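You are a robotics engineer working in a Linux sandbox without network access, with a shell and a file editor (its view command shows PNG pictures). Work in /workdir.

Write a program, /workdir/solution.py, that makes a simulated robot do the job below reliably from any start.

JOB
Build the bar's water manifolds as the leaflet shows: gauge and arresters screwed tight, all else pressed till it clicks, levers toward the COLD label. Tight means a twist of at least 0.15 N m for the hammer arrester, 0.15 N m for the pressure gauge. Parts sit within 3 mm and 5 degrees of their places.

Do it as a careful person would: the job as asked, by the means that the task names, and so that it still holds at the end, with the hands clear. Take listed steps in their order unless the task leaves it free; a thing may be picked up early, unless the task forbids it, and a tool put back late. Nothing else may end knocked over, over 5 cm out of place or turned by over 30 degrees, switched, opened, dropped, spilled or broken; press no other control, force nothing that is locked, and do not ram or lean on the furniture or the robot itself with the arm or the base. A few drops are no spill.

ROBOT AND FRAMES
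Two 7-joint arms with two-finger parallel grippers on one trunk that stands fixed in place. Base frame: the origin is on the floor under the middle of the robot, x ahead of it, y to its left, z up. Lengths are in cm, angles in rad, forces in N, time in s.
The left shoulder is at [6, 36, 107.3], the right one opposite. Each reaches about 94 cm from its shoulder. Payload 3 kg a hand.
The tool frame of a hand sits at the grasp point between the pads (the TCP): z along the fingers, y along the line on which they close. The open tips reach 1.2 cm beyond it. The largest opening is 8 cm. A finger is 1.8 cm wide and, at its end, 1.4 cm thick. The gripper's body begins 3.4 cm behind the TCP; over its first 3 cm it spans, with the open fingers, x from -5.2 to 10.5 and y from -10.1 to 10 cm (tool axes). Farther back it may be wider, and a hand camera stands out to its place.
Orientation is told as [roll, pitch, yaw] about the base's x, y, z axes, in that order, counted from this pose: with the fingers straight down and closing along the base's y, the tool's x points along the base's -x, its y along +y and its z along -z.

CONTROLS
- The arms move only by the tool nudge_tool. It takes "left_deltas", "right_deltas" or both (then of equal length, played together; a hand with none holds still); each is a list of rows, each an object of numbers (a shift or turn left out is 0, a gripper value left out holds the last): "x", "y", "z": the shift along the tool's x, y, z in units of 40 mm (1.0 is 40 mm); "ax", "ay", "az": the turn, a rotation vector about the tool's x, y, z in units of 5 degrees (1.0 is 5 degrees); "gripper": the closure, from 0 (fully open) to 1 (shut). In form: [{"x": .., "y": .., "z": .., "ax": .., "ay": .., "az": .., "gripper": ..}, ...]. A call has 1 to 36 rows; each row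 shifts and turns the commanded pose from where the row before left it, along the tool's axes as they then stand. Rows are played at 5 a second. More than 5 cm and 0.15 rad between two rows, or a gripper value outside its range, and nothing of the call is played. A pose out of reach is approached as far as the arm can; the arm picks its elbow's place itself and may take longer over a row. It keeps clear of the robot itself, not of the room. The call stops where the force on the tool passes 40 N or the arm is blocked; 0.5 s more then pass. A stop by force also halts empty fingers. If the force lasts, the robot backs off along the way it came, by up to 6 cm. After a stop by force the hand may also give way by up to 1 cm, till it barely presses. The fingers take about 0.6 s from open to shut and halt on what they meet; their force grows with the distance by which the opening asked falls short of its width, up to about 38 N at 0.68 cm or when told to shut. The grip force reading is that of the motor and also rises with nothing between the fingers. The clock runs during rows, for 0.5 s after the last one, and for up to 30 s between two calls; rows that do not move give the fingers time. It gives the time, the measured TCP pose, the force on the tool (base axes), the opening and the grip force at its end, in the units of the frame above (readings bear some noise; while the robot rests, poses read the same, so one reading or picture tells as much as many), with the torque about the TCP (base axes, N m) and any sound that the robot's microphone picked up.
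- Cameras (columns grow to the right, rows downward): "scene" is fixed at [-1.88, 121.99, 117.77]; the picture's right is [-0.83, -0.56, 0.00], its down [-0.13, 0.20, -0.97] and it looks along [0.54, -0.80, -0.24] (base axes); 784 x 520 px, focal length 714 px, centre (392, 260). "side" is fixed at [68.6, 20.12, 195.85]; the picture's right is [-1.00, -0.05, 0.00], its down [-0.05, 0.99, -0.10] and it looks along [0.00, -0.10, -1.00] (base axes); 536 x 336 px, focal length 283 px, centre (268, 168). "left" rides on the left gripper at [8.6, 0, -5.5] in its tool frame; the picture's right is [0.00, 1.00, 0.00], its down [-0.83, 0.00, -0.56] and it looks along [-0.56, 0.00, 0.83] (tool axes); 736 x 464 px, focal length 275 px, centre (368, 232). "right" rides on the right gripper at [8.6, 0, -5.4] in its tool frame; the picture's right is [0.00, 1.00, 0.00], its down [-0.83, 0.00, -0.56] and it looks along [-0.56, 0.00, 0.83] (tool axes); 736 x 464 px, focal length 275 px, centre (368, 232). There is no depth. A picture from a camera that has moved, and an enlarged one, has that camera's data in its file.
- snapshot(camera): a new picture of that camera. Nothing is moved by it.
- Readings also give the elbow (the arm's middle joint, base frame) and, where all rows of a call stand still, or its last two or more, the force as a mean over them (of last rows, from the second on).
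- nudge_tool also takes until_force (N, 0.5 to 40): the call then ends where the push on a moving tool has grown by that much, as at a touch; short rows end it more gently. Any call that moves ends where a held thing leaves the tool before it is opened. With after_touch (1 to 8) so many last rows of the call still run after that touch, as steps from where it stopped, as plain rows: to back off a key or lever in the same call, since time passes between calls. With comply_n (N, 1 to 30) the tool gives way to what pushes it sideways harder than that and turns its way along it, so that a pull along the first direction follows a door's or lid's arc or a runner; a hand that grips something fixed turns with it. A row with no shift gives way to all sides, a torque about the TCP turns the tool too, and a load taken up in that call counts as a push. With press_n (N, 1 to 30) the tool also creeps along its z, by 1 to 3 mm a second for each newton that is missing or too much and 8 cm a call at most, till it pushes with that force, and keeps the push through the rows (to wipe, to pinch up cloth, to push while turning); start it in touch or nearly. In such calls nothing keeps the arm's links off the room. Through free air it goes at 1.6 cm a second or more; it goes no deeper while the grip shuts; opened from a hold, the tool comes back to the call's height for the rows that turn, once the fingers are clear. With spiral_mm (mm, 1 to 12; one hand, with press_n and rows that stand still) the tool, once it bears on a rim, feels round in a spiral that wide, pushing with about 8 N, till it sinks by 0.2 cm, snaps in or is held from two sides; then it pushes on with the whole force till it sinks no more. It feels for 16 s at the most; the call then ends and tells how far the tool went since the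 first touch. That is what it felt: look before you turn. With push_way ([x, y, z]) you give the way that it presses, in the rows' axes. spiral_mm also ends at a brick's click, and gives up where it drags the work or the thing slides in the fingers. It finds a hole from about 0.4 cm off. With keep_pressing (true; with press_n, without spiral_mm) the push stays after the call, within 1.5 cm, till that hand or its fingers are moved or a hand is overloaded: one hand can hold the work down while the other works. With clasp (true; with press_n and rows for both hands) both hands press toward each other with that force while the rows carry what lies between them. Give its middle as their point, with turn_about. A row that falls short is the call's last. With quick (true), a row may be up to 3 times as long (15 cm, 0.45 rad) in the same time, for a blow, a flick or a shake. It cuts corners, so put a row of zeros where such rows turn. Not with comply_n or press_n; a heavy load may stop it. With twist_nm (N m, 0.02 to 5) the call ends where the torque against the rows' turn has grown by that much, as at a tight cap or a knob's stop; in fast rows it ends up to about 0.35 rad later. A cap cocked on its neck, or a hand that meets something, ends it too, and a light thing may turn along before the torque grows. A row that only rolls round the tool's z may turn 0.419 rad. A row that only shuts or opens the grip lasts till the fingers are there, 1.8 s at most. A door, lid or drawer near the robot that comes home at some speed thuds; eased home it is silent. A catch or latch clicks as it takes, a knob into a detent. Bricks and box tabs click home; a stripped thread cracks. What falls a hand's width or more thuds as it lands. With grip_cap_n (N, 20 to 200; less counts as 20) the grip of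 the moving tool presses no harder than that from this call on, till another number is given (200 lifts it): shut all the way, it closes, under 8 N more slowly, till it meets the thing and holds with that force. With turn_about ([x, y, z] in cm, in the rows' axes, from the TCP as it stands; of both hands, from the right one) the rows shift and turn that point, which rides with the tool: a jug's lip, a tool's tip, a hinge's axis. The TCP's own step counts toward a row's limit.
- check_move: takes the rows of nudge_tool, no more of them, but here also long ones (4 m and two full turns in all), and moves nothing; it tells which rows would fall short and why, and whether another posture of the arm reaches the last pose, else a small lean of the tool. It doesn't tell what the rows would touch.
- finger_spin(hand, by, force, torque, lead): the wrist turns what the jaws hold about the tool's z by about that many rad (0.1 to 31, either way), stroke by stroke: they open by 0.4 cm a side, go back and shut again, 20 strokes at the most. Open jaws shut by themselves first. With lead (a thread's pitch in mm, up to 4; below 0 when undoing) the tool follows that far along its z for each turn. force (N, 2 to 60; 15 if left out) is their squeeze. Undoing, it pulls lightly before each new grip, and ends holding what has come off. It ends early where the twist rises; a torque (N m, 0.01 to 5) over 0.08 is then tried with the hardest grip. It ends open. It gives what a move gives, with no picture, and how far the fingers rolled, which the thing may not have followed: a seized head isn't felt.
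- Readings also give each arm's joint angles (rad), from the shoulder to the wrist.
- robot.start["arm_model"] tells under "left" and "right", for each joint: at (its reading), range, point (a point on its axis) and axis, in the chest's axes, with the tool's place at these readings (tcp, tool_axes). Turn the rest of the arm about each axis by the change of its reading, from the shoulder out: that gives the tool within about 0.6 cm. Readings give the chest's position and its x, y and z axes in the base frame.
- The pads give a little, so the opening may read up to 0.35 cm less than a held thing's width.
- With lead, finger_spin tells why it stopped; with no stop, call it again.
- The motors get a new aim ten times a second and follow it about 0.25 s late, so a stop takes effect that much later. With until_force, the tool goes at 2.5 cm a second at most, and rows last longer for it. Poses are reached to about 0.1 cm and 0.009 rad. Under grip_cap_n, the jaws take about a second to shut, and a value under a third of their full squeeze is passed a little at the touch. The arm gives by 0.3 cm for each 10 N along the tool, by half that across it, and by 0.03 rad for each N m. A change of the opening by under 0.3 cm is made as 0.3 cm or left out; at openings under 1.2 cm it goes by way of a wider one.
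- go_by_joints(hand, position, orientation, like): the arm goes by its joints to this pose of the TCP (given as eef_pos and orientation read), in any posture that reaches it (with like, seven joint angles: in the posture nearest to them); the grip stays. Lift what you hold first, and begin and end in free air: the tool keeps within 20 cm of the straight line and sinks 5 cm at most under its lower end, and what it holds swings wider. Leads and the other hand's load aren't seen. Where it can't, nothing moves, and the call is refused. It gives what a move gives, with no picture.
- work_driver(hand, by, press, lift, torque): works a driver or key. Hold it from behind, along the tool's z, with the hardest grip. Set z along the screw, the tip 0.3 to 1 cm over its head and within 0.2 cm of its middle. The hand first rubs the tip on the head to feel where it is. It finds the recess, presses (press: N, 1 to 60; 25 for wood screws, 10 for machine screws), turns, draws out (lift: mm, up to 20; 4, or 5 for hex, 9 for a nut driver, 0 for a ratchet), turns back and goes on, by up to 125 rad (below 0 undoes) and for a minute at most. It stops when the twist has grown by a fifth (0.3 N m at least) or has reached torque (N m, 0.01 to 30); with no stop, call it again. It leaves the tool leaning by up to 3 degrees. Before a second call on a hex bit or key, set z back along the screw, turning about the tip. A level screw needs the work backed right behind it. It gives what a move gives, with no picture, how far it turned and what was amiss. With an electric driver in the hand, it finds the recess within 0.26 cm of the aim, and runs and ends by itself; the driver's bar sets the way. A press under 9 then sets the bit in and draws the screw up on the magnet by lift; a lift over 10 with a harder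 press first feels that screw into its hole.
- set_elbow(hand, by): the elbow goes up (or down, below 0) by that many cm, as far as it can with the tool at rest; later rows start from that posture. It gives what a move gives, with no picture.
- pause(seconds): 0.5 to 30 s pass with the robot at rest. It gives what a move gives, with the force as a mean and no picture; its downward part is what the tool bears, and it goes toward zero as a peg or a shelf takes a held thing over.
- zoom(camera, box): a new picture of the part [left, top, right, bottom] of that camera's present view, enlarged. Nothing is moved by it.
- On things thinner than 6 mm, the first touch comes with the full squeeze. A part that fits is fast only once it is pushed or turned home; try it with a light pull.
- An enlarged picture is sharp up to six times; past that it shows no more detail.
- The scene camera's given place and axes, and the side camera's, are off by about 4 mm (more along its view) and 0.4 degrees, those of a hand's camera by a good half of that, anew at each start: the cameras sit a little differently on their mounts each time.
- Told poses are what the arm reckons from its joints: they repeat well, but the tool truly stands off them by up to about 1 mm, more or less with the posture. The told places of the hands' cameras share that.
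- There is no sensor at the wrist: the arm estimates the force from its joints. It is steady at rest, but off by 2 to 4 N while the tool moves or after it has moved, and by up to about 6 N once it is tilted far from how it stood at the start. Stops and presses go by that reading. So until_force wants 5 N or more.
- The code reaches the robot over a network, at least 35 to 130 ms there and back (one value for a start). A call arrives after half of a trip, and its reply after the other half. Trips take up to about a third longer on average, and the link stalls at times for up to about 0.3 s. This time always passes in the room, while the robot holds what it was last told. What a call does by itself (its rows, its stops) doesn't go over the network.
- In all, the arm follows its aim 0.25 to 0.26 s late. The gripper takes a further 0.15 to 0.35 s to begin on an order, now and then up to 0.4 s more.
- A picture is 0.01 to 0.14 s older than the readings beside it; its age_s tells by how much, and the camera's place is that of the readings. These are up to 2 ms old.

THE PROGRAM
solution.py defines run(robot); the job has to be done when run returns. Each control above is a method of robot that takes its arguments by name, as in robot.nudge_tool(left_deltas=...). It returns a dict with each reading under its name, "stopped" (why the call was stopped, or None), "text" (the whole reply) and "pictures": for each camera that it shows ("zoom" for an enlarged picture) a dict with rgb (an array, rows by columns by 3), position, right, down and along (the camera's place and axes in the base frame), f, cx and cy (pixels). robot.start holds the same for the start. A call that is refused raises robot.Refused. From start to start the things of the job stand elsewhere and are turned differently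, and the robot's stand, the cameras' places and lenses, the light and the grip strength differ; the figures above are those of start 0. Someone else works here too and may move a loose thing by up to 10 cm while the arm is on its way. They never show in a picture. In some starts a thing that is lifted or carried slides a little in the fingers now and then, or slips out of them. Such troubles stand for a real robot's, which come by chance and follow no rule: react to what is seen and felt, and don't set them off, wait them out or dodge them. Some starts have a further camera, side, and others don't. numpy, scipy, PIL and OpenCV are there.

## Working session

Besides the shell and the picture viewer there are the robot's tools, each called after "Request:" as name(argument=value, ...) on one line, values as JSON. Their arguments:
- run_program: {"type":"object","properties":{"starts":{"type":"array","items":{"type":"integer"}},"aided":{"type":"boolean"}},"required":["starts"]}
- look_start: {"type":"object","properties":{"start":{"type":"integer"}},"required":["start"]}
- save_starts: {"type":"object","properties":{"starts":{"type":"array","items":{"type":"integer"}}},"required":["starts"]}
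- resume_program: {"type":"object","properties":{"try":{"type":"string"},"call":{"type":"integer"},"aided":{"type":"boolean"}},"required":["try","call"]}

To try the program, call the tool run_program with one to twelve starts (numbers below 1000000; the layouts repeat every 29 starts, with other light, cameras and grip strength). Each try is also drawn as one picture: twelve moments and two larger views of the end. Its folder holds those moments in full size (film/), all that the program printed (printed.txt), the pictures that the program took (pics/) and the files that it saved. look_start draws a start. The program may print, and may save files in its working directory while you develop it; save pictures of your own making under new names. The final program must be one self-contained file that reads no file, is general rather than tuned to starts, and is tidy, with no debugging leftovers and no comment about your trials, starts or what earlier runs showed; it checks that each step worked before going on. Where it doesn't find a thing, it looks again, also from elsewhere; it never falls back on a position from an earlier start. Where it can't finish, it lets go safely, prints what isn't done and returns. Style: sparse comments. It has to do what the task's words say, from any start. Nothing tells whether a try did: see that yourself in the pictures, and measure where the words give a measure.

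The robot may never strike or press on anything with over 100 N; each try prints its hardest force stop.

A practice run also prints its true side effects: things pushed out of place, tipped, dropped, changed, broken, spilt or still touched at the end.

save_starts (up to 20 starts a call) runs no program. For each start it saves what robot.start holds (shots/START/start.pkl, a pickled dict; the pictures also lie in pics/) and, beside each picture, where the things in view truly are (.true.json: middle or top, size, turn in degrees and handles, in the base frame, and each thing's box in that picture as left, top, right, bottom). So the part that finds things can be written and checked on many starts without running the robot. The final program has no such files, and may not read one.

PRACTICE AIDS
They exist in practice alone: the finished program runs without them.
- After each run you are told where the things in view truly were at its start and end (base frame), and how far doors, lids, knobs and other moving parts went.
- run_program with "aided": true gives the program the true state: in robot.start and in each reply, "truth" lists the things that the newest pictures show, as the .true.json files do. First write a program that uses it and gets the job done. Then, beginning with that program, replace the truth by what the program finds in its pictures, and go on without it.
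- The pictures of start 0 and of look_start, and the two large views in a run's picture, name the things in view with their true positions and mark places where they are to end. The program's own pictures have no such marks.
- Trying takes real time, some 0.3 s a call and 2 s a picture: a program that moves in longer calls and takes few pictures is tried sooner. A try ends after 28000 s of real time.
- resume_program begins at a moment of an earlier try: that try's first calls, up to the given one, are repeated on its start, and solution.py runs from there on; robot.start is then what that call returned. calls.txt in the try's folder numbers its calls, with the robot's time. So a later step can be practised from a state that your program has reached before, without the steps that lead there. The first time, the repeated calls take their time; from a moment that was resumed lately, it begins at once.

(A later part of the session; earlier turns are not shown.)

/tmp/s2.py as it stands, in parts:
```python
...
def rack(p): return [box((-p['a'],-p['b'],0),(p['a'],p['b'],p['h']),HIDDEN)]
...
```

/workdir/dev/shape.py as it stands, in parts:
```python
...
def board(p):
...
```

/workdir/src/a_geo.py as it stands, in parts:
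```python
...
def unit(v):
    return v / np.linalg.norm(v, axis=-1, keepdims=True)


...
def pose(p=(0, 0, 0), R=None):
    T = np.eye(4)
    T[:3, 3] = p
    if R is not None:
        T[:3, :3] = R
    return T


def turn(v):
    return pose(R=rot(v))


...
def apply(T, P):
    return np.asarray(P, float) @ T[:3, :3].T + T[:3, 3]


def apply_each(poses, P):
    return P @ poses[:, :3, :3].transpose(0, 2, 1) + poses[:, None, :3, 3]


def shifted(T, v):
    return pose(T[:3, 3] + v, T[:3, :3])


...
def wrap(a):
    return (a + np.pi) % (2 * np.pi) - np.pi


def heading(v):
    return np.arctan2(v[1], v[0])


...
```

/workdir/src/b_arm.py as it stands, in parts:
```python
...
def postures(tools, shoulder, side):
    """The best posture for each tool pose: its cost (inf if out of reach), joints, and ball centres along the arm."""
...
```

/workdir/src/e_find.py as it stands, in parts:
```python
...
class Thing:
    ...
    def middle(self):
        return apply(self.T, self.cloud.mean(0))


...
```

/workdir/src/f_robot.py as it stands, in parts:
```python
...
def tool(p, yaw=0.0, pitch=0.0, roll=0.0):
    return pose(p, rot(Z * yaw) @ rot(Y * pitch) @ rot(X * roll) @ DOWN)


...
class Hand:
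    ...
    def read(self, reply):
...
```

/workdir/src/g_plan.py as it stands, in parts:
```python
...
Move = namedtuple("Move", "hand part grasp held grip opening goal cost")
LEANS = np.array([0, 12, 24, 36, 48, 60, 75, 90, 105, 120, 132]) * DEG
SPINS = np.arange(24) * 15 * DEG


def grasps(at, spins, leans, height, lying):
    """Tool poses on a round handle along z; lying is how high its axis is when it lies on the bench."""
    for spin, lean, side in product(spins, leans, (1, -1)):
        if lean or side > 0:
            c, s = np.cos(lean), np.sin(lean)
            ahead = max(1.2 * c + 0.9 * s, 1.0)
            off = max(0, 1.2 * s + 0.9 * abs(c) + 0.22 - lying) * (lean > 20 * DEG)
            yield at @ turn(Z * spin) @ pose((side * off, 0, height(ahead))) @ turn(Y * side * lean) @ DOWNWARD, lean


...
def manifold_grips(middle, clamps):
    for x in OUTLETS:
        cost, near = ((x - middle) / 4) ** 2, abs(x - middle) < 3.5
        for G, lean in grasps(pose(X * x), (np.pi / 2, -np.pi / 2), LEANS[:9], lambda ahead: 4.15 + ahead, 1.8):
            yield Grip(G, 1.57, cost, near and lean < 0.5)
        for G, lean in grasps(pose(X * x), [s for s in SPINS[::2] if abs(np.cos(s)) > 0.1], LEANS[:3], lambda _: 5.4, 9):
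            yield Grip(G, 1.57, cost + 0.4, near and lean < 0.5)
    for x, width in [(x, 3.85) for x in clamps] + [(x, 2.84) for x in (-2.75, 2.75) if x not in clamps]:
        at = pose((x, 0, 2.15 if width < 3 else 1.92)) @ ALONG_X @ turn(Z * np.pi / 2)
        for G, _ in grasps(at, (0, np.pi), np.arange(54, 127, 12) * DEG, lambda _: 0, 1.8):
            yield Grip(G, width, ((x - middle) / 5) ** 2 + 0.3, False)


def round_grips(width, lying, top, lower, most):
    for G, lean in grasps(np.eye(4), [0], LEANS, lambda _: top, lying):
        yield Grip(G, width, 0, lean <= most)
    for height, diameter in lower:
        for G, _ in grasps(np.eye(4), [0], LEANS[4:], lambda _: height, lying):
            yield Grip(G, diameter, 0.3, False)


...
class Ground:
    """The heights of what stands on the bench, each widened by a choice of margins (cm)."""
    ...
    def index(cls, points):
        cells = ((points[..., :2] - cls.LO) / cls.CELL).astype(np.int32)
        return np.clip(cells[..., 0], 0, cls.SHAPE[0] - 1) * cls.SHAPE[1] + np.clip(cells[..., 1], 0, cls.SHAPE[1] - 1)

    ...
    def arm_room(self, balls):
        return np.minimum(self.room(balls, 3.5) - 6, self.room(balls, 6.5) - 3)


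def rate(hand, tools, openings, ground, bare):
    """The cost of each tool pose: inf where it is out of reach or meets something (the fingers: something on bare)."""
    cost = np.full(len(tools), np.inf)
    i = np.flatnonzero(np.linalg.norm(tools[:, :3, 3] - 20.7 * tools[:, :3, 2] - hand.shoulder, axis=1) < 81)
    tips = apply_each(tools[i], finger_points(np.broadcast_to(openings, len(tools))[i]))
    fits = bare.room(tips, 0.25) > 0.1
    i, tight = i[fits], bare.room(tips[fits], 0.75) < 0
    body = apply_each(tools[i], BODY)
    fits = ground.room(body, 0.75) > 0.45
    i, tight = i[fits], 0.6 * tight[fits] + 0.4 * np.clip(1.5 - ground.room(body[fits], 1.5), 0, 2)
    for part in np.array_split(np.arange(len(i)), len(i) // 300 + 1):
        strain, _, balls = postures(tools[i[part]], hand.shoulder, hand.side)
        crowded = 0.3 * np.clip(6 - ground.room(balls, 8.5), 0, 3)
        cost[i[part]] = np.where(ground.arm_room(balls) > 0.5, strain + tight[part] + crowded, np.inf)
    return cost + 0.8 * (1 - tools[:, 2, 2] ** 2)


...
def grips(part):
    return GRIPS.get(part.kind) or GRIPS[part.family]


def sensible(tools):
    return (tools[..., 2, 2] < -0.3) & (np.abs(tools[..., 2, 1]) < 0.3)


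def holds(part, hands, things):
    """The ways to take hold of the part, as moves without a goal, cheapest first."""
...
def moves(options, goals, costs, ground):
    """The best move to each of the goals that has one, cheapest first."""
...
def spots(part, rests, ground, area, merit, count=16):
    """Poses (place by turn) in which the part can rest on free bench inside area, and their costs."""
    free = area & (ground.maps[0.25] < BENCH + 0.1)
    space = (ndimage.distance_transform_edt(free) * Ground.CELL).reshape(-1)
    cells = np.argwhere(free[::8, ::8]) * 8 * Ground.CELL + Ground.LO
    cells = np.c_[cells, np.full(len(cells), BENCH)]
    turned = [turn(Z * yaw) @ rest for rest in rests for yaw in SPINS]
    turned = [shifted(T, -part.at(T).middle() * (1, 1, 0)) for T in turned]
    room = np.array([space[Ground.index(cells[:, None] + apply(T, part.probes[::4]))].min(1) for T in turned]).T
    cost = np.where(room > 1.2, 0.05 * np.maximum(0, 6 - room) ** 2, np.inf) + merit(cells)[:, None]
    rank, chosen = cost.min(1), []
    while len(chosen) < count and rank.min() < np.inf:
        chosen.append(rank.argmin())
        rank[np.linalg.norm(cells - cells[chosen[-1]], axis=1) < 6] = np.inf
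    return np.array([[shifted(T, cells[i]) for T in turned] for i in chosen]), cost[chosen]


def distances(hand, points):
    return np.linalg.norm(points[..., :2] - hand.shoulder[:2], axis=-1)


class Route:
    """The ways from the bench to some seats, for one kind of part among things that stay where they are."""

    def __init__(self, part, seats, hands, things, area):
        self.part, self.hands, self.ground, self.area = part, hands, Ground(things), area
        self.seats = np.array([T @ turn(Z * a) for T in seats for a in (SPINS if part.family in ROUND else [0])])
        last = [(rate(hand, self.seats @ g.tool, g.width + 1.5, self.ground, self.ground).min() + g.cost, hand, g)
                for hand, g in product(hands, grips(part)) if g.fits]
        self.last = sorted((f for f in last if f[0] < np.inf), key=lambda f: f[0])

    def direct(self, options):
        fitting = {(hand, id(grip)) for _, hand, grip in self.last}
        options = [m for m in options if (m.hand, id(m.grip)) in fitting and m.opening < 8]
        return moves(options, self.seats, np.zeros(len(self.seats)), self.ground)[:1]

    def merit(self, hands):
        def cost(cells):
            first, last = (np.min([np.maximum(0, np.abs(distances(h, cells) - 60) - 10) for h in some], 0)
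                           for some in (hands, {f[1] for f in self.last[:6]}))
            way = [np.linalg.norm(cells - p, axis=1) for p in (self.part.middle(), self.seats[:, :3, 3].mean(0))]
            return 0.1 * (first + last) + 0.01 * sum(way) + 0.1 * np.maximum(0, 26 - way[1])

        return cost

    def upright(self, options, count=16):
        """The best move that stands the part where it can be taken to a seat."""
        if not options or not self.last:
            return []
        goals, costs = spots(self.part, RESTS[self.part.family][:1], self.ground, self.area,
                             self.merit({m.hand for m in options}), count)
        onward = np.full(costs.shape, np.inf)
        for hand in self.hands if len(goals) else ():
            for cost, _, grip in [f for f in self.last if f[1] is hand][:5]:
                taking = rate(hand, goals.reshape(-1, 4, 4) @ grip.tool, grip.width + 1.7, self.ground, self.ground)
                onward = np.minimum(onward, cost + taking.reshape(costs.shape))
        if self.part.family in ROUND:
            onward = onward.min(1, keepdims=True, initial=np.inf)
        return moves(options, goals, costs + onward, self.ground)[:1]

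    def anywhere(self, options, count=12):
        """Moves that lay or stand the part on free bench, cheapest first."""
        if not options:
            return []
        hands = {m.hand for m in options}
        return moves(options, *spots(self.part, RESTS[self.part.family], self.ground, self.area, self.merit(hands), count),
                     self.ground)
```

```bash
cd /workdir && python - <<'EOF'
s=open('src/g_plan.py').read()
s=s.replace('''LEANS = np.array([0, 12, 24, 36, 48, 60, 75, 90, 105, 120, 132]) * DEG
''','''LEANS = (0, 12, 24, 36, 42, 48, 54, 60, 66, 72, 90, 105, 120, 132)
''')
s=s.replace('''    for spin, lean, side in product(spins, leans, (1, -1)):
''','''    for spin, lean, side in product(spins, [a * DEG for a in leans], (1, -1)):
''')
s=s.replace("LEANS[:9]","LEANS[:-2]").replace("np.arange(54, 127, 12) * DEG","range(54, 127, 12)").replace("LEANS[4:]","LEANS[5:]")
open('src/g_plan.py','w').write(s)
EOF
python dev/t_plan.py 12 0 | grep -v stub
```

```text
cold manifold [53.  2. 76.] 444 120 ['r cold manifold lean 0>0 to [65. -2. 76.] cost 0.5'] ['l cold manifold lean 0>0 to [76. 32. 74.] cost 1.3'] 0.07 0.07 0.01 0.24
hot manifold [84.  9. 76.] 21 172 [] ['l hot manifold lean 24>66 to [73. 20. 74.] cost 6.2'] 0.03 0.12 0.00 0.13
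gauge [ 52. -24.  76.] 353 2 ['r gauge lean 0>0 to [65. 10. 80.] cost 0.0'] ['r gauge lean 0>0 to [ 58. -26.  74.] cost 0.8'] 0.09 0.01 0.01 0.20
arrester [ 92. -37.  75.] 0 2 [] [] 0.03 0.02 0.00 0.00
arrester [ 61. -34.  75.] 110 2 [] ['r arrester lean 30>60 to [ 64. -34.  74.] cost 9.6'] 0.05 0.02 0.00 0.14
cold valve [48. 21. 75.] 29 10 [] ['r cold valve lean 18>72 to [48. 20. 77.] cost 3.0'] 0.03 0.02 0.00 0.36
cold valve [57. 33. 75.] 28 10 [] ['l cold valve lean 18>72 to [58. 34. 77.] cost 2.1'] 0.02 0.02 0.00 0.31
cold valve [63. 48. 75.] 30 10 [] ['l cold valve lean 18>72 to [64. 42. 77.] cost 2.2'] 0.03 0.02 0.00 0.40
hot valve [61. 26. 75.] 34 10 [] ['l hot valve lean 18>72 to [56. 24. 77.] cost 2.3'] 0.03 0.02 0.00 0.35
hot valve [72. 25. 75.] 25 10 [] ['l hot valve lean 18>72 to [72. 24. 77.] cost 2.2'] 0.02 0.02 0.00 0.32
hot valve [85. 39. 75.] 15 10 [] [] 0.02 0.02 0.00 0.24
cold manifold [62.  9. 76.] 406 88 ['l cold manifold lean 0>0 to [74.  3. 76.] cost 0.5'] ['l cold manifold lean 0>0 to [64. 26. 74.] cost 1.6'] 0.07 0.07 0.01 0.16
hot manifold [94. 39. 76.] 6 31 [] [] 0.02 0.10 0.00 0.10
gauge [ 61. -32.  76.] 122 1 [] ['r gauge lean 0>0 to [ 66. -10.  74.] cost 2.8'] 0.06 0.01 0.00 0.09
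arrester [ 63. -17.  75.] 269 1 [] ['r arrester lean 24>66 to [ 64. -24.  74.] cost 8.6'] 0.07 0.01 0.00 0.14
arrester [ 74. -46.  75.] 177 1 [] ['r arrester lean 18>72 to [ 74. -42.  74.] cost 2.5'] 0.05 0.01 0.00 0.11
cold valve [90. 50. 75.] 6 10 [] [] 0.02 0.02 0.00 0.21
cold valve [65. 44. 75.] 26 10 [] ['l cold valve lean 24>66 to [68. 40. 77.] cost 2.2'] 0.02 0.02 0.00 0.30
cold valve [79. 60. 75.] 14 10 [] ['l cold valve lean 18>72 to [74. 38. 77.] cost 2.4'] 0.02 0.02 0.00 0.31
hot valve [60. 33. 75.] 25 0 [] [] 0.02 0.01 0.00 0.00
hot valve [72. 28. 75.] 16 0 [] [] 0.02 0.01 0.00 0.00
hot valve [80. 29. 75.] 19 0 [] [] 0.02 0.01 0.00 0.00
```

```bash
cd /workdir && python - <<'EOF'
s=open('src/g_plan.py').read()
s=s.replace("""    return cost + 0.8 * (1 - tools[:, 2, 2] ** 2)
""","""    return cost + 0.8 * (1 - tools[:, 2, 2] ** 2) + 6 * np.maximum(0, 0.62 + tools[:, 2, 2])
""")
s=s[:s.index("class Route:")]
s+='''class Route:
    """The ways from the bench to some seats, for one part among things that stay where they are."""

    def __init__(self, part, seats, hands, things, area):
        self.part, self.hands, self.things, self.ground, self.area = part, hands, things, Ground(things), area
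        self.seats = np.array([T @ turn(Z * a) for T in seats for a in (SPINS if part.family in ROUND else [0])])
        last = [(rate(hand, self.seats @ g.tool, g.width + 1.5, self.ground, self.ground).min() + g.cost, hand, g)
                for hand, g in product(hands, grips(part)) if g.fits]
        self.last = sorted((f for f in last if f[0] < np.inf), key=lambda f: f[0])

    def places(self, options, rests, count):
        def merit(cells):
            reach = [np.min([np.maximum(0, np.abs(distances(h, cells) - 60) - 10) for h in hands], 0)
                     for hands in ({m.hand for m in options}, {f[1] for f in self.last[:6]} or self.hands)]
            come, go = (np.linalg.norm(cells - p, axis=1) for p in (self.part.middle(), self.seats[:, :3, 3].mean(0)))
            return 0.1 * sum(reach) + 0.01 * (come + go) + 0.1 * np.maximum(0, 24 - go)

        return spots(self.part, rests, self.ground, self.area, merit, count if options else 0)

    def onward(self, goals, ways):
        """For each goal, the cost of going on from there by the best of these (cost, hand, grip)."""
        best = np.full(goals.shape[:-2], np.inf)
        for cost, hand, grip in ways:
            tools = goals @ grip.tool
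            i = sensible(tools)
            best[i] = np.minimum(best[i], cost + rate(hand, tools[i], grip.width + 1.7, self.ground, self.ground))
        return best

    def direct(self, options):
        fitting = {(hand, id(grip)) for _, hand, grip in self.last}
        options = [m for m in options if (m.hand, id(m.grip)) in fitting and m.opening < 8]
        return moves(options, self.seats, np.zeros(len(self.seats)), self.ground)[:1]

    def upright(self, options, count=16):
        """The best move that stands the part where it can be taken to a seat."""
        goals, costs = self.places(options, RESTS[self.part.family][:1], count)
        onward = self.onward(goals, [f for hand in self.hands for f in [f for f in self.last if f[1] is hand][:5]])
        if self.part.family in ROUND:
            onward = onward.min(1, keepdims=True)
        return moves(options, goals, costs + onward + EXTRA_MOVE, self.ground)[:1]

    def lying(self, options):
        """The best move that lays the part where it can be stood up."""
        rests = RESTS[self.part.family][1:]
        goals, costs = self.places(options, rests, 10)
        raising = [g for g in grips(self.part) if g.cost < 0.7 and -0.7 < g.tool[2, 2] < -0.45]
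        if self.part.family in ROUND:
            raising += [g._replace(tool=turn(Z * np.pi) @ g.tool) for g in raising]
        onward = self.onward(goals, [(g.cost, hand, g) for hand, g in product(self.hands, raising)])
        for move in moves(options, goals, costs + onward, self.ground)[:4]:
            for then in self.upright(holds(self.part.at(move.goal), self.hands, self.things), 8):
                return [move._replace(cost=move.cost + then.cost)]
        return []

    def best(self, options):
        """The first move of the cheapest way to a seat."""
        found = []
        for way, enough in (self.direct, 4), (self.upright, 7), (self.lying, 0):
            found = sorted(found + way(options), key=lambda m: m.cost)
            if found and found[0].cost < enough:
                break
        return found[:1]

    def aside(self, options):
        """The best move that leaves the part on free bench."""
        return (self.upright(options) or self.lying(options)
                or moves(options, *self.places(options, RESTS[self.part.family], 12), self.ground)[:1])
'''
s=s.replace("""    return np.array([[shifted(T, cells[i]) for T in turned] for i in chosen]), cost[chosen]""",
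"""    return np.reshape([[shifted(T, cells[i]) for T in turned] for i in chosen], (-1, len(turned), 4, 4)), cost[chosen]""")
s=s.replace("""SPINS = np.arange(24) * 15 * DEG
""","""SPINS = np.arange(24) * 15 * DEG
EXTRA_MOVE = 1.0
""")
s+='''

def footprint(things):
    """The convex hull of where the things stand, as a mask like Ground's: the bench is sure to be there."""
    points = np.vstack([apply(t.T, t.cloud[::5]) for t in things])
    cells = ((points[points[:, 2] < BENCH + 5, :2] - Ground.LO) / Ground.CELL).astype(np.int32)
    return cv2.fillConvexPoly(np.zeros(Ground.SHAPE, np.uint8), cv2.convexHull(cells[:, ::-1].copy()), 1) > 0


def clearances(things):
    return (ndimage.distance_transform_edt(Ground(things).maps[0.25] < BENCH + 0.1) * Ground.CELL).reshape(-1)


def berth(board, rack, hands, fixed, loose, area):
    """How the board has to be shifted for the rack's hand to reach all outlets, and for any hand all nipples."""
    shifts = np.array([(x, y, 0.0) for x in range(-26, 9, 2) for y in range(-24, 25, 2)])
    outlets, nipples = (apply(board.T, [T[:3, 3] for kind in kinds for T in SEATS[kind]]) + shifts[:, None]
                        for kinds in (("cold stub", "hot stub"), ("arrester", "gauge")))
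    hand = min(hands, key=lambda h: distances(h, rack.T[:3, 3]))
    reach = np.maximum(distances(hand, outlets).max(1), np.min([distances(h, nipples) for h in hands], 0).max(1))
    length = np.linalg.norm(shifts, axis=1)
    if reach[length.argmin()] < 77.5:
        return np.zeros(3)
    plate = apply(board.T, [(x, y, 0) for x in np.linspace(-18, 18, 19) for y in np.linspace(-8.5, 8.5, 7)])
    sweep = Ground.index(plate + shifts[:, None, None] * np.linspace(0, 1, 9)[:, None, None])
    space = clearances(fixed)[sweep].min(2)
    cost = 0.5 * np.maximum(0, reach - 75) + 0.04 * length + 0.3 * np.maximum(0, 5 - space[:, -1])
    cost += sum(0.4 * (clearances([t])[sweep].min((1, 2)) < 2.5) for t in loose)
    core = apply(board.T, list(product((-13, 13), (-4, 4), [0]))) + shifts[:, None]
    safe = area.reshape(-1)[Ground.index(core)].all(1) & (space.min(1) > np.minimum(2.5, space[:, 0] - 0.3))
    return shifts[np.where(safe | (length == 0), cost, np.inf).argmin()]


def spread(T):
    """A tool pose as place, lean (a level rotation vector) and yaw."""
    axis = np.cross(-Z, T[:3, 2])
    lean = axis * np.arccos(np.clip(-T[2, 2], -1, 1)) / (np.linalg.norm(axis) + 1e-9)
    return np.r_[T[:3, 3], lean, heading(-rot(-lean) @ T[:3, 0])]


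def path(hand, goal, ground, points):
    """Poses that take the tool (and these points of it) up, across above everything, and down to the goal."""
    ends = np.array([spread(hand.aim), spread(goal)])
    for end, roll in zip(ends, (hand.joints[6], postures(goal[None], hand.shoulder, hand.side)[1][0, 6])):
        natural = hand.side * roll + heading(end[:3] - hand.shoulder)
        end[6] = natural + wrap(end[6] - natural)
    change = ends[1] - ends[0]
    count = int(max(np.linalg.norm(change[:3]) / 4, np.linalg.norm(change[3:]) / 0.125)) + 2
    line = np.array([pose(v[:3], rot(v[3:6]) @ rot(Z * v[6]) @ DOWN) for v in np.linspace(*ends, count)])
    lowest = BENCH + (10 if np.linalg.norm(change[:2]) > 5 else 3)
    for _ in range(12):
        cost, _, balls = postures(line, hand.shoulder, hand.side)
        body = apply_each(line, points)
        room = np.minimum(ground.room(body, 2.5) - 2, body[..., 2].min(1) - lowest)
        room = np.minimum(room, np.where(cost < np.inf, ground.arm_room(balls) - 1.5, 0))
        if room.min() > -0.05 and cost.max() < np.inf:
            break
        line[:, 2, 3] = np.maximum(line[:, 2, 3], (line[:, 2, 3] - room)[room < 0].max(initial=0))
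        out = (line[:, :3, 3] - hand.shoulder) * (1, 1, 0)
        out = unit(out) * np.sign(np.linalg.norm(out, axis=1) - 58)[:, None]
        line[:, :3, 3] -= out * ndimage.maximum_filter1d((cost == np.inf) * (room.min() > -0.05), 3)[:, None]
    rises, sinks = (abs(a[2, 3] - b[2, 3]) > 0.5 for a, b in ((hand.aim, line[0]), (goal, line[-1])))
    return [line[0]] * 2 * int(rises) + list(line[1:]) + [line[-1], goal] * int(sinks) + [goal]
'''
open('src/g_plan.py','w').write(s)
EOF
python dev/t_plan.py 12 | grep -v stub | cut -c1-170
```

```text
cold manifold [53.  2. 76.] 444 120 ['r cold manifold lean 0>0 to [65. -2. 76.] cost 0.5'] ['l cold manifold lean 0>0 to [76. 32. 74.] cost 2.3'] 0.09 0.08 0.01 0.27
hot manifold [84.  9. 76.] 21 172 [] ['l hot manifold lean 24>66 to [73. 20. 74.] cost 8.3'] 0.03 0.14 0.00 0.13
gauge [ 52. -24.  76.] 353 2 ['r gauge lean 0>0 to [65. 10. 80.] cost 0.0'] ['r gauge lean 0>0 to [ 58. -26.  74.] cost 1.8'] 0.08 0.01 0.01 0.20Traceback (most recent call last):
  File "/workdir/dev/t_plan.py", line 27, in <module>
    d=r.direct(o); t3=time.time(); u=r.upright(o); t4=time.time()
                                     ~~~~~~~~~^^^
  File "/workdir/src/g_plan.py", line 229, in upright
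    goals, costs = self.places(options, RESTS[self.part.family][:1], count)
                   ~~~~~~~~~~~^^^^^^^^^^^^^^^^^^^^^^^^^^^^^^^^^^^^^^^^^^^^^
  File "/workdir/src/g_plan.py", line 211, in places
    return spots(self.part, rests, self.ground, self.area, merit, count if options else 0)
  File "/workdir/src/g_plan.py", line 182, in spots
    cost = np.where(room > 1.2, 0.05 * np.maximum(0, 6 - room) ** 2, np.inf) + merit(cells)[:, None]
                                                                               ~~~~~^^^^^^^
  File "/workdir/src/g_plan.py", line 206, in merit
    reach = [np.min([np.maximum(0, np.abs(distances(h, cells) - 60) - 10) for h in hands], 0)
             ~~~~~~^^^^^^^^^^^^^^^^^^^^^^^^^^^^^^^^^^^^^^^^^^^^^^^^^^^^^^^^^^^^^^^^^^^^^^^^^^
    return _wrapreduction(a, np.minimum, 'min', axis, None, out,
                          keepdims=keepdims, initial=initial, where=where)
    return ufunc.reduce(obj, axis, dtype, out, **passkwargs)
           ~~~~~~~~~~~~^^^^^^^^^^^^^^^^^^^^^^^^^^^^^^^^^^^^^
ValueError: zero-size array to reduction operation minimum which has no identity
```

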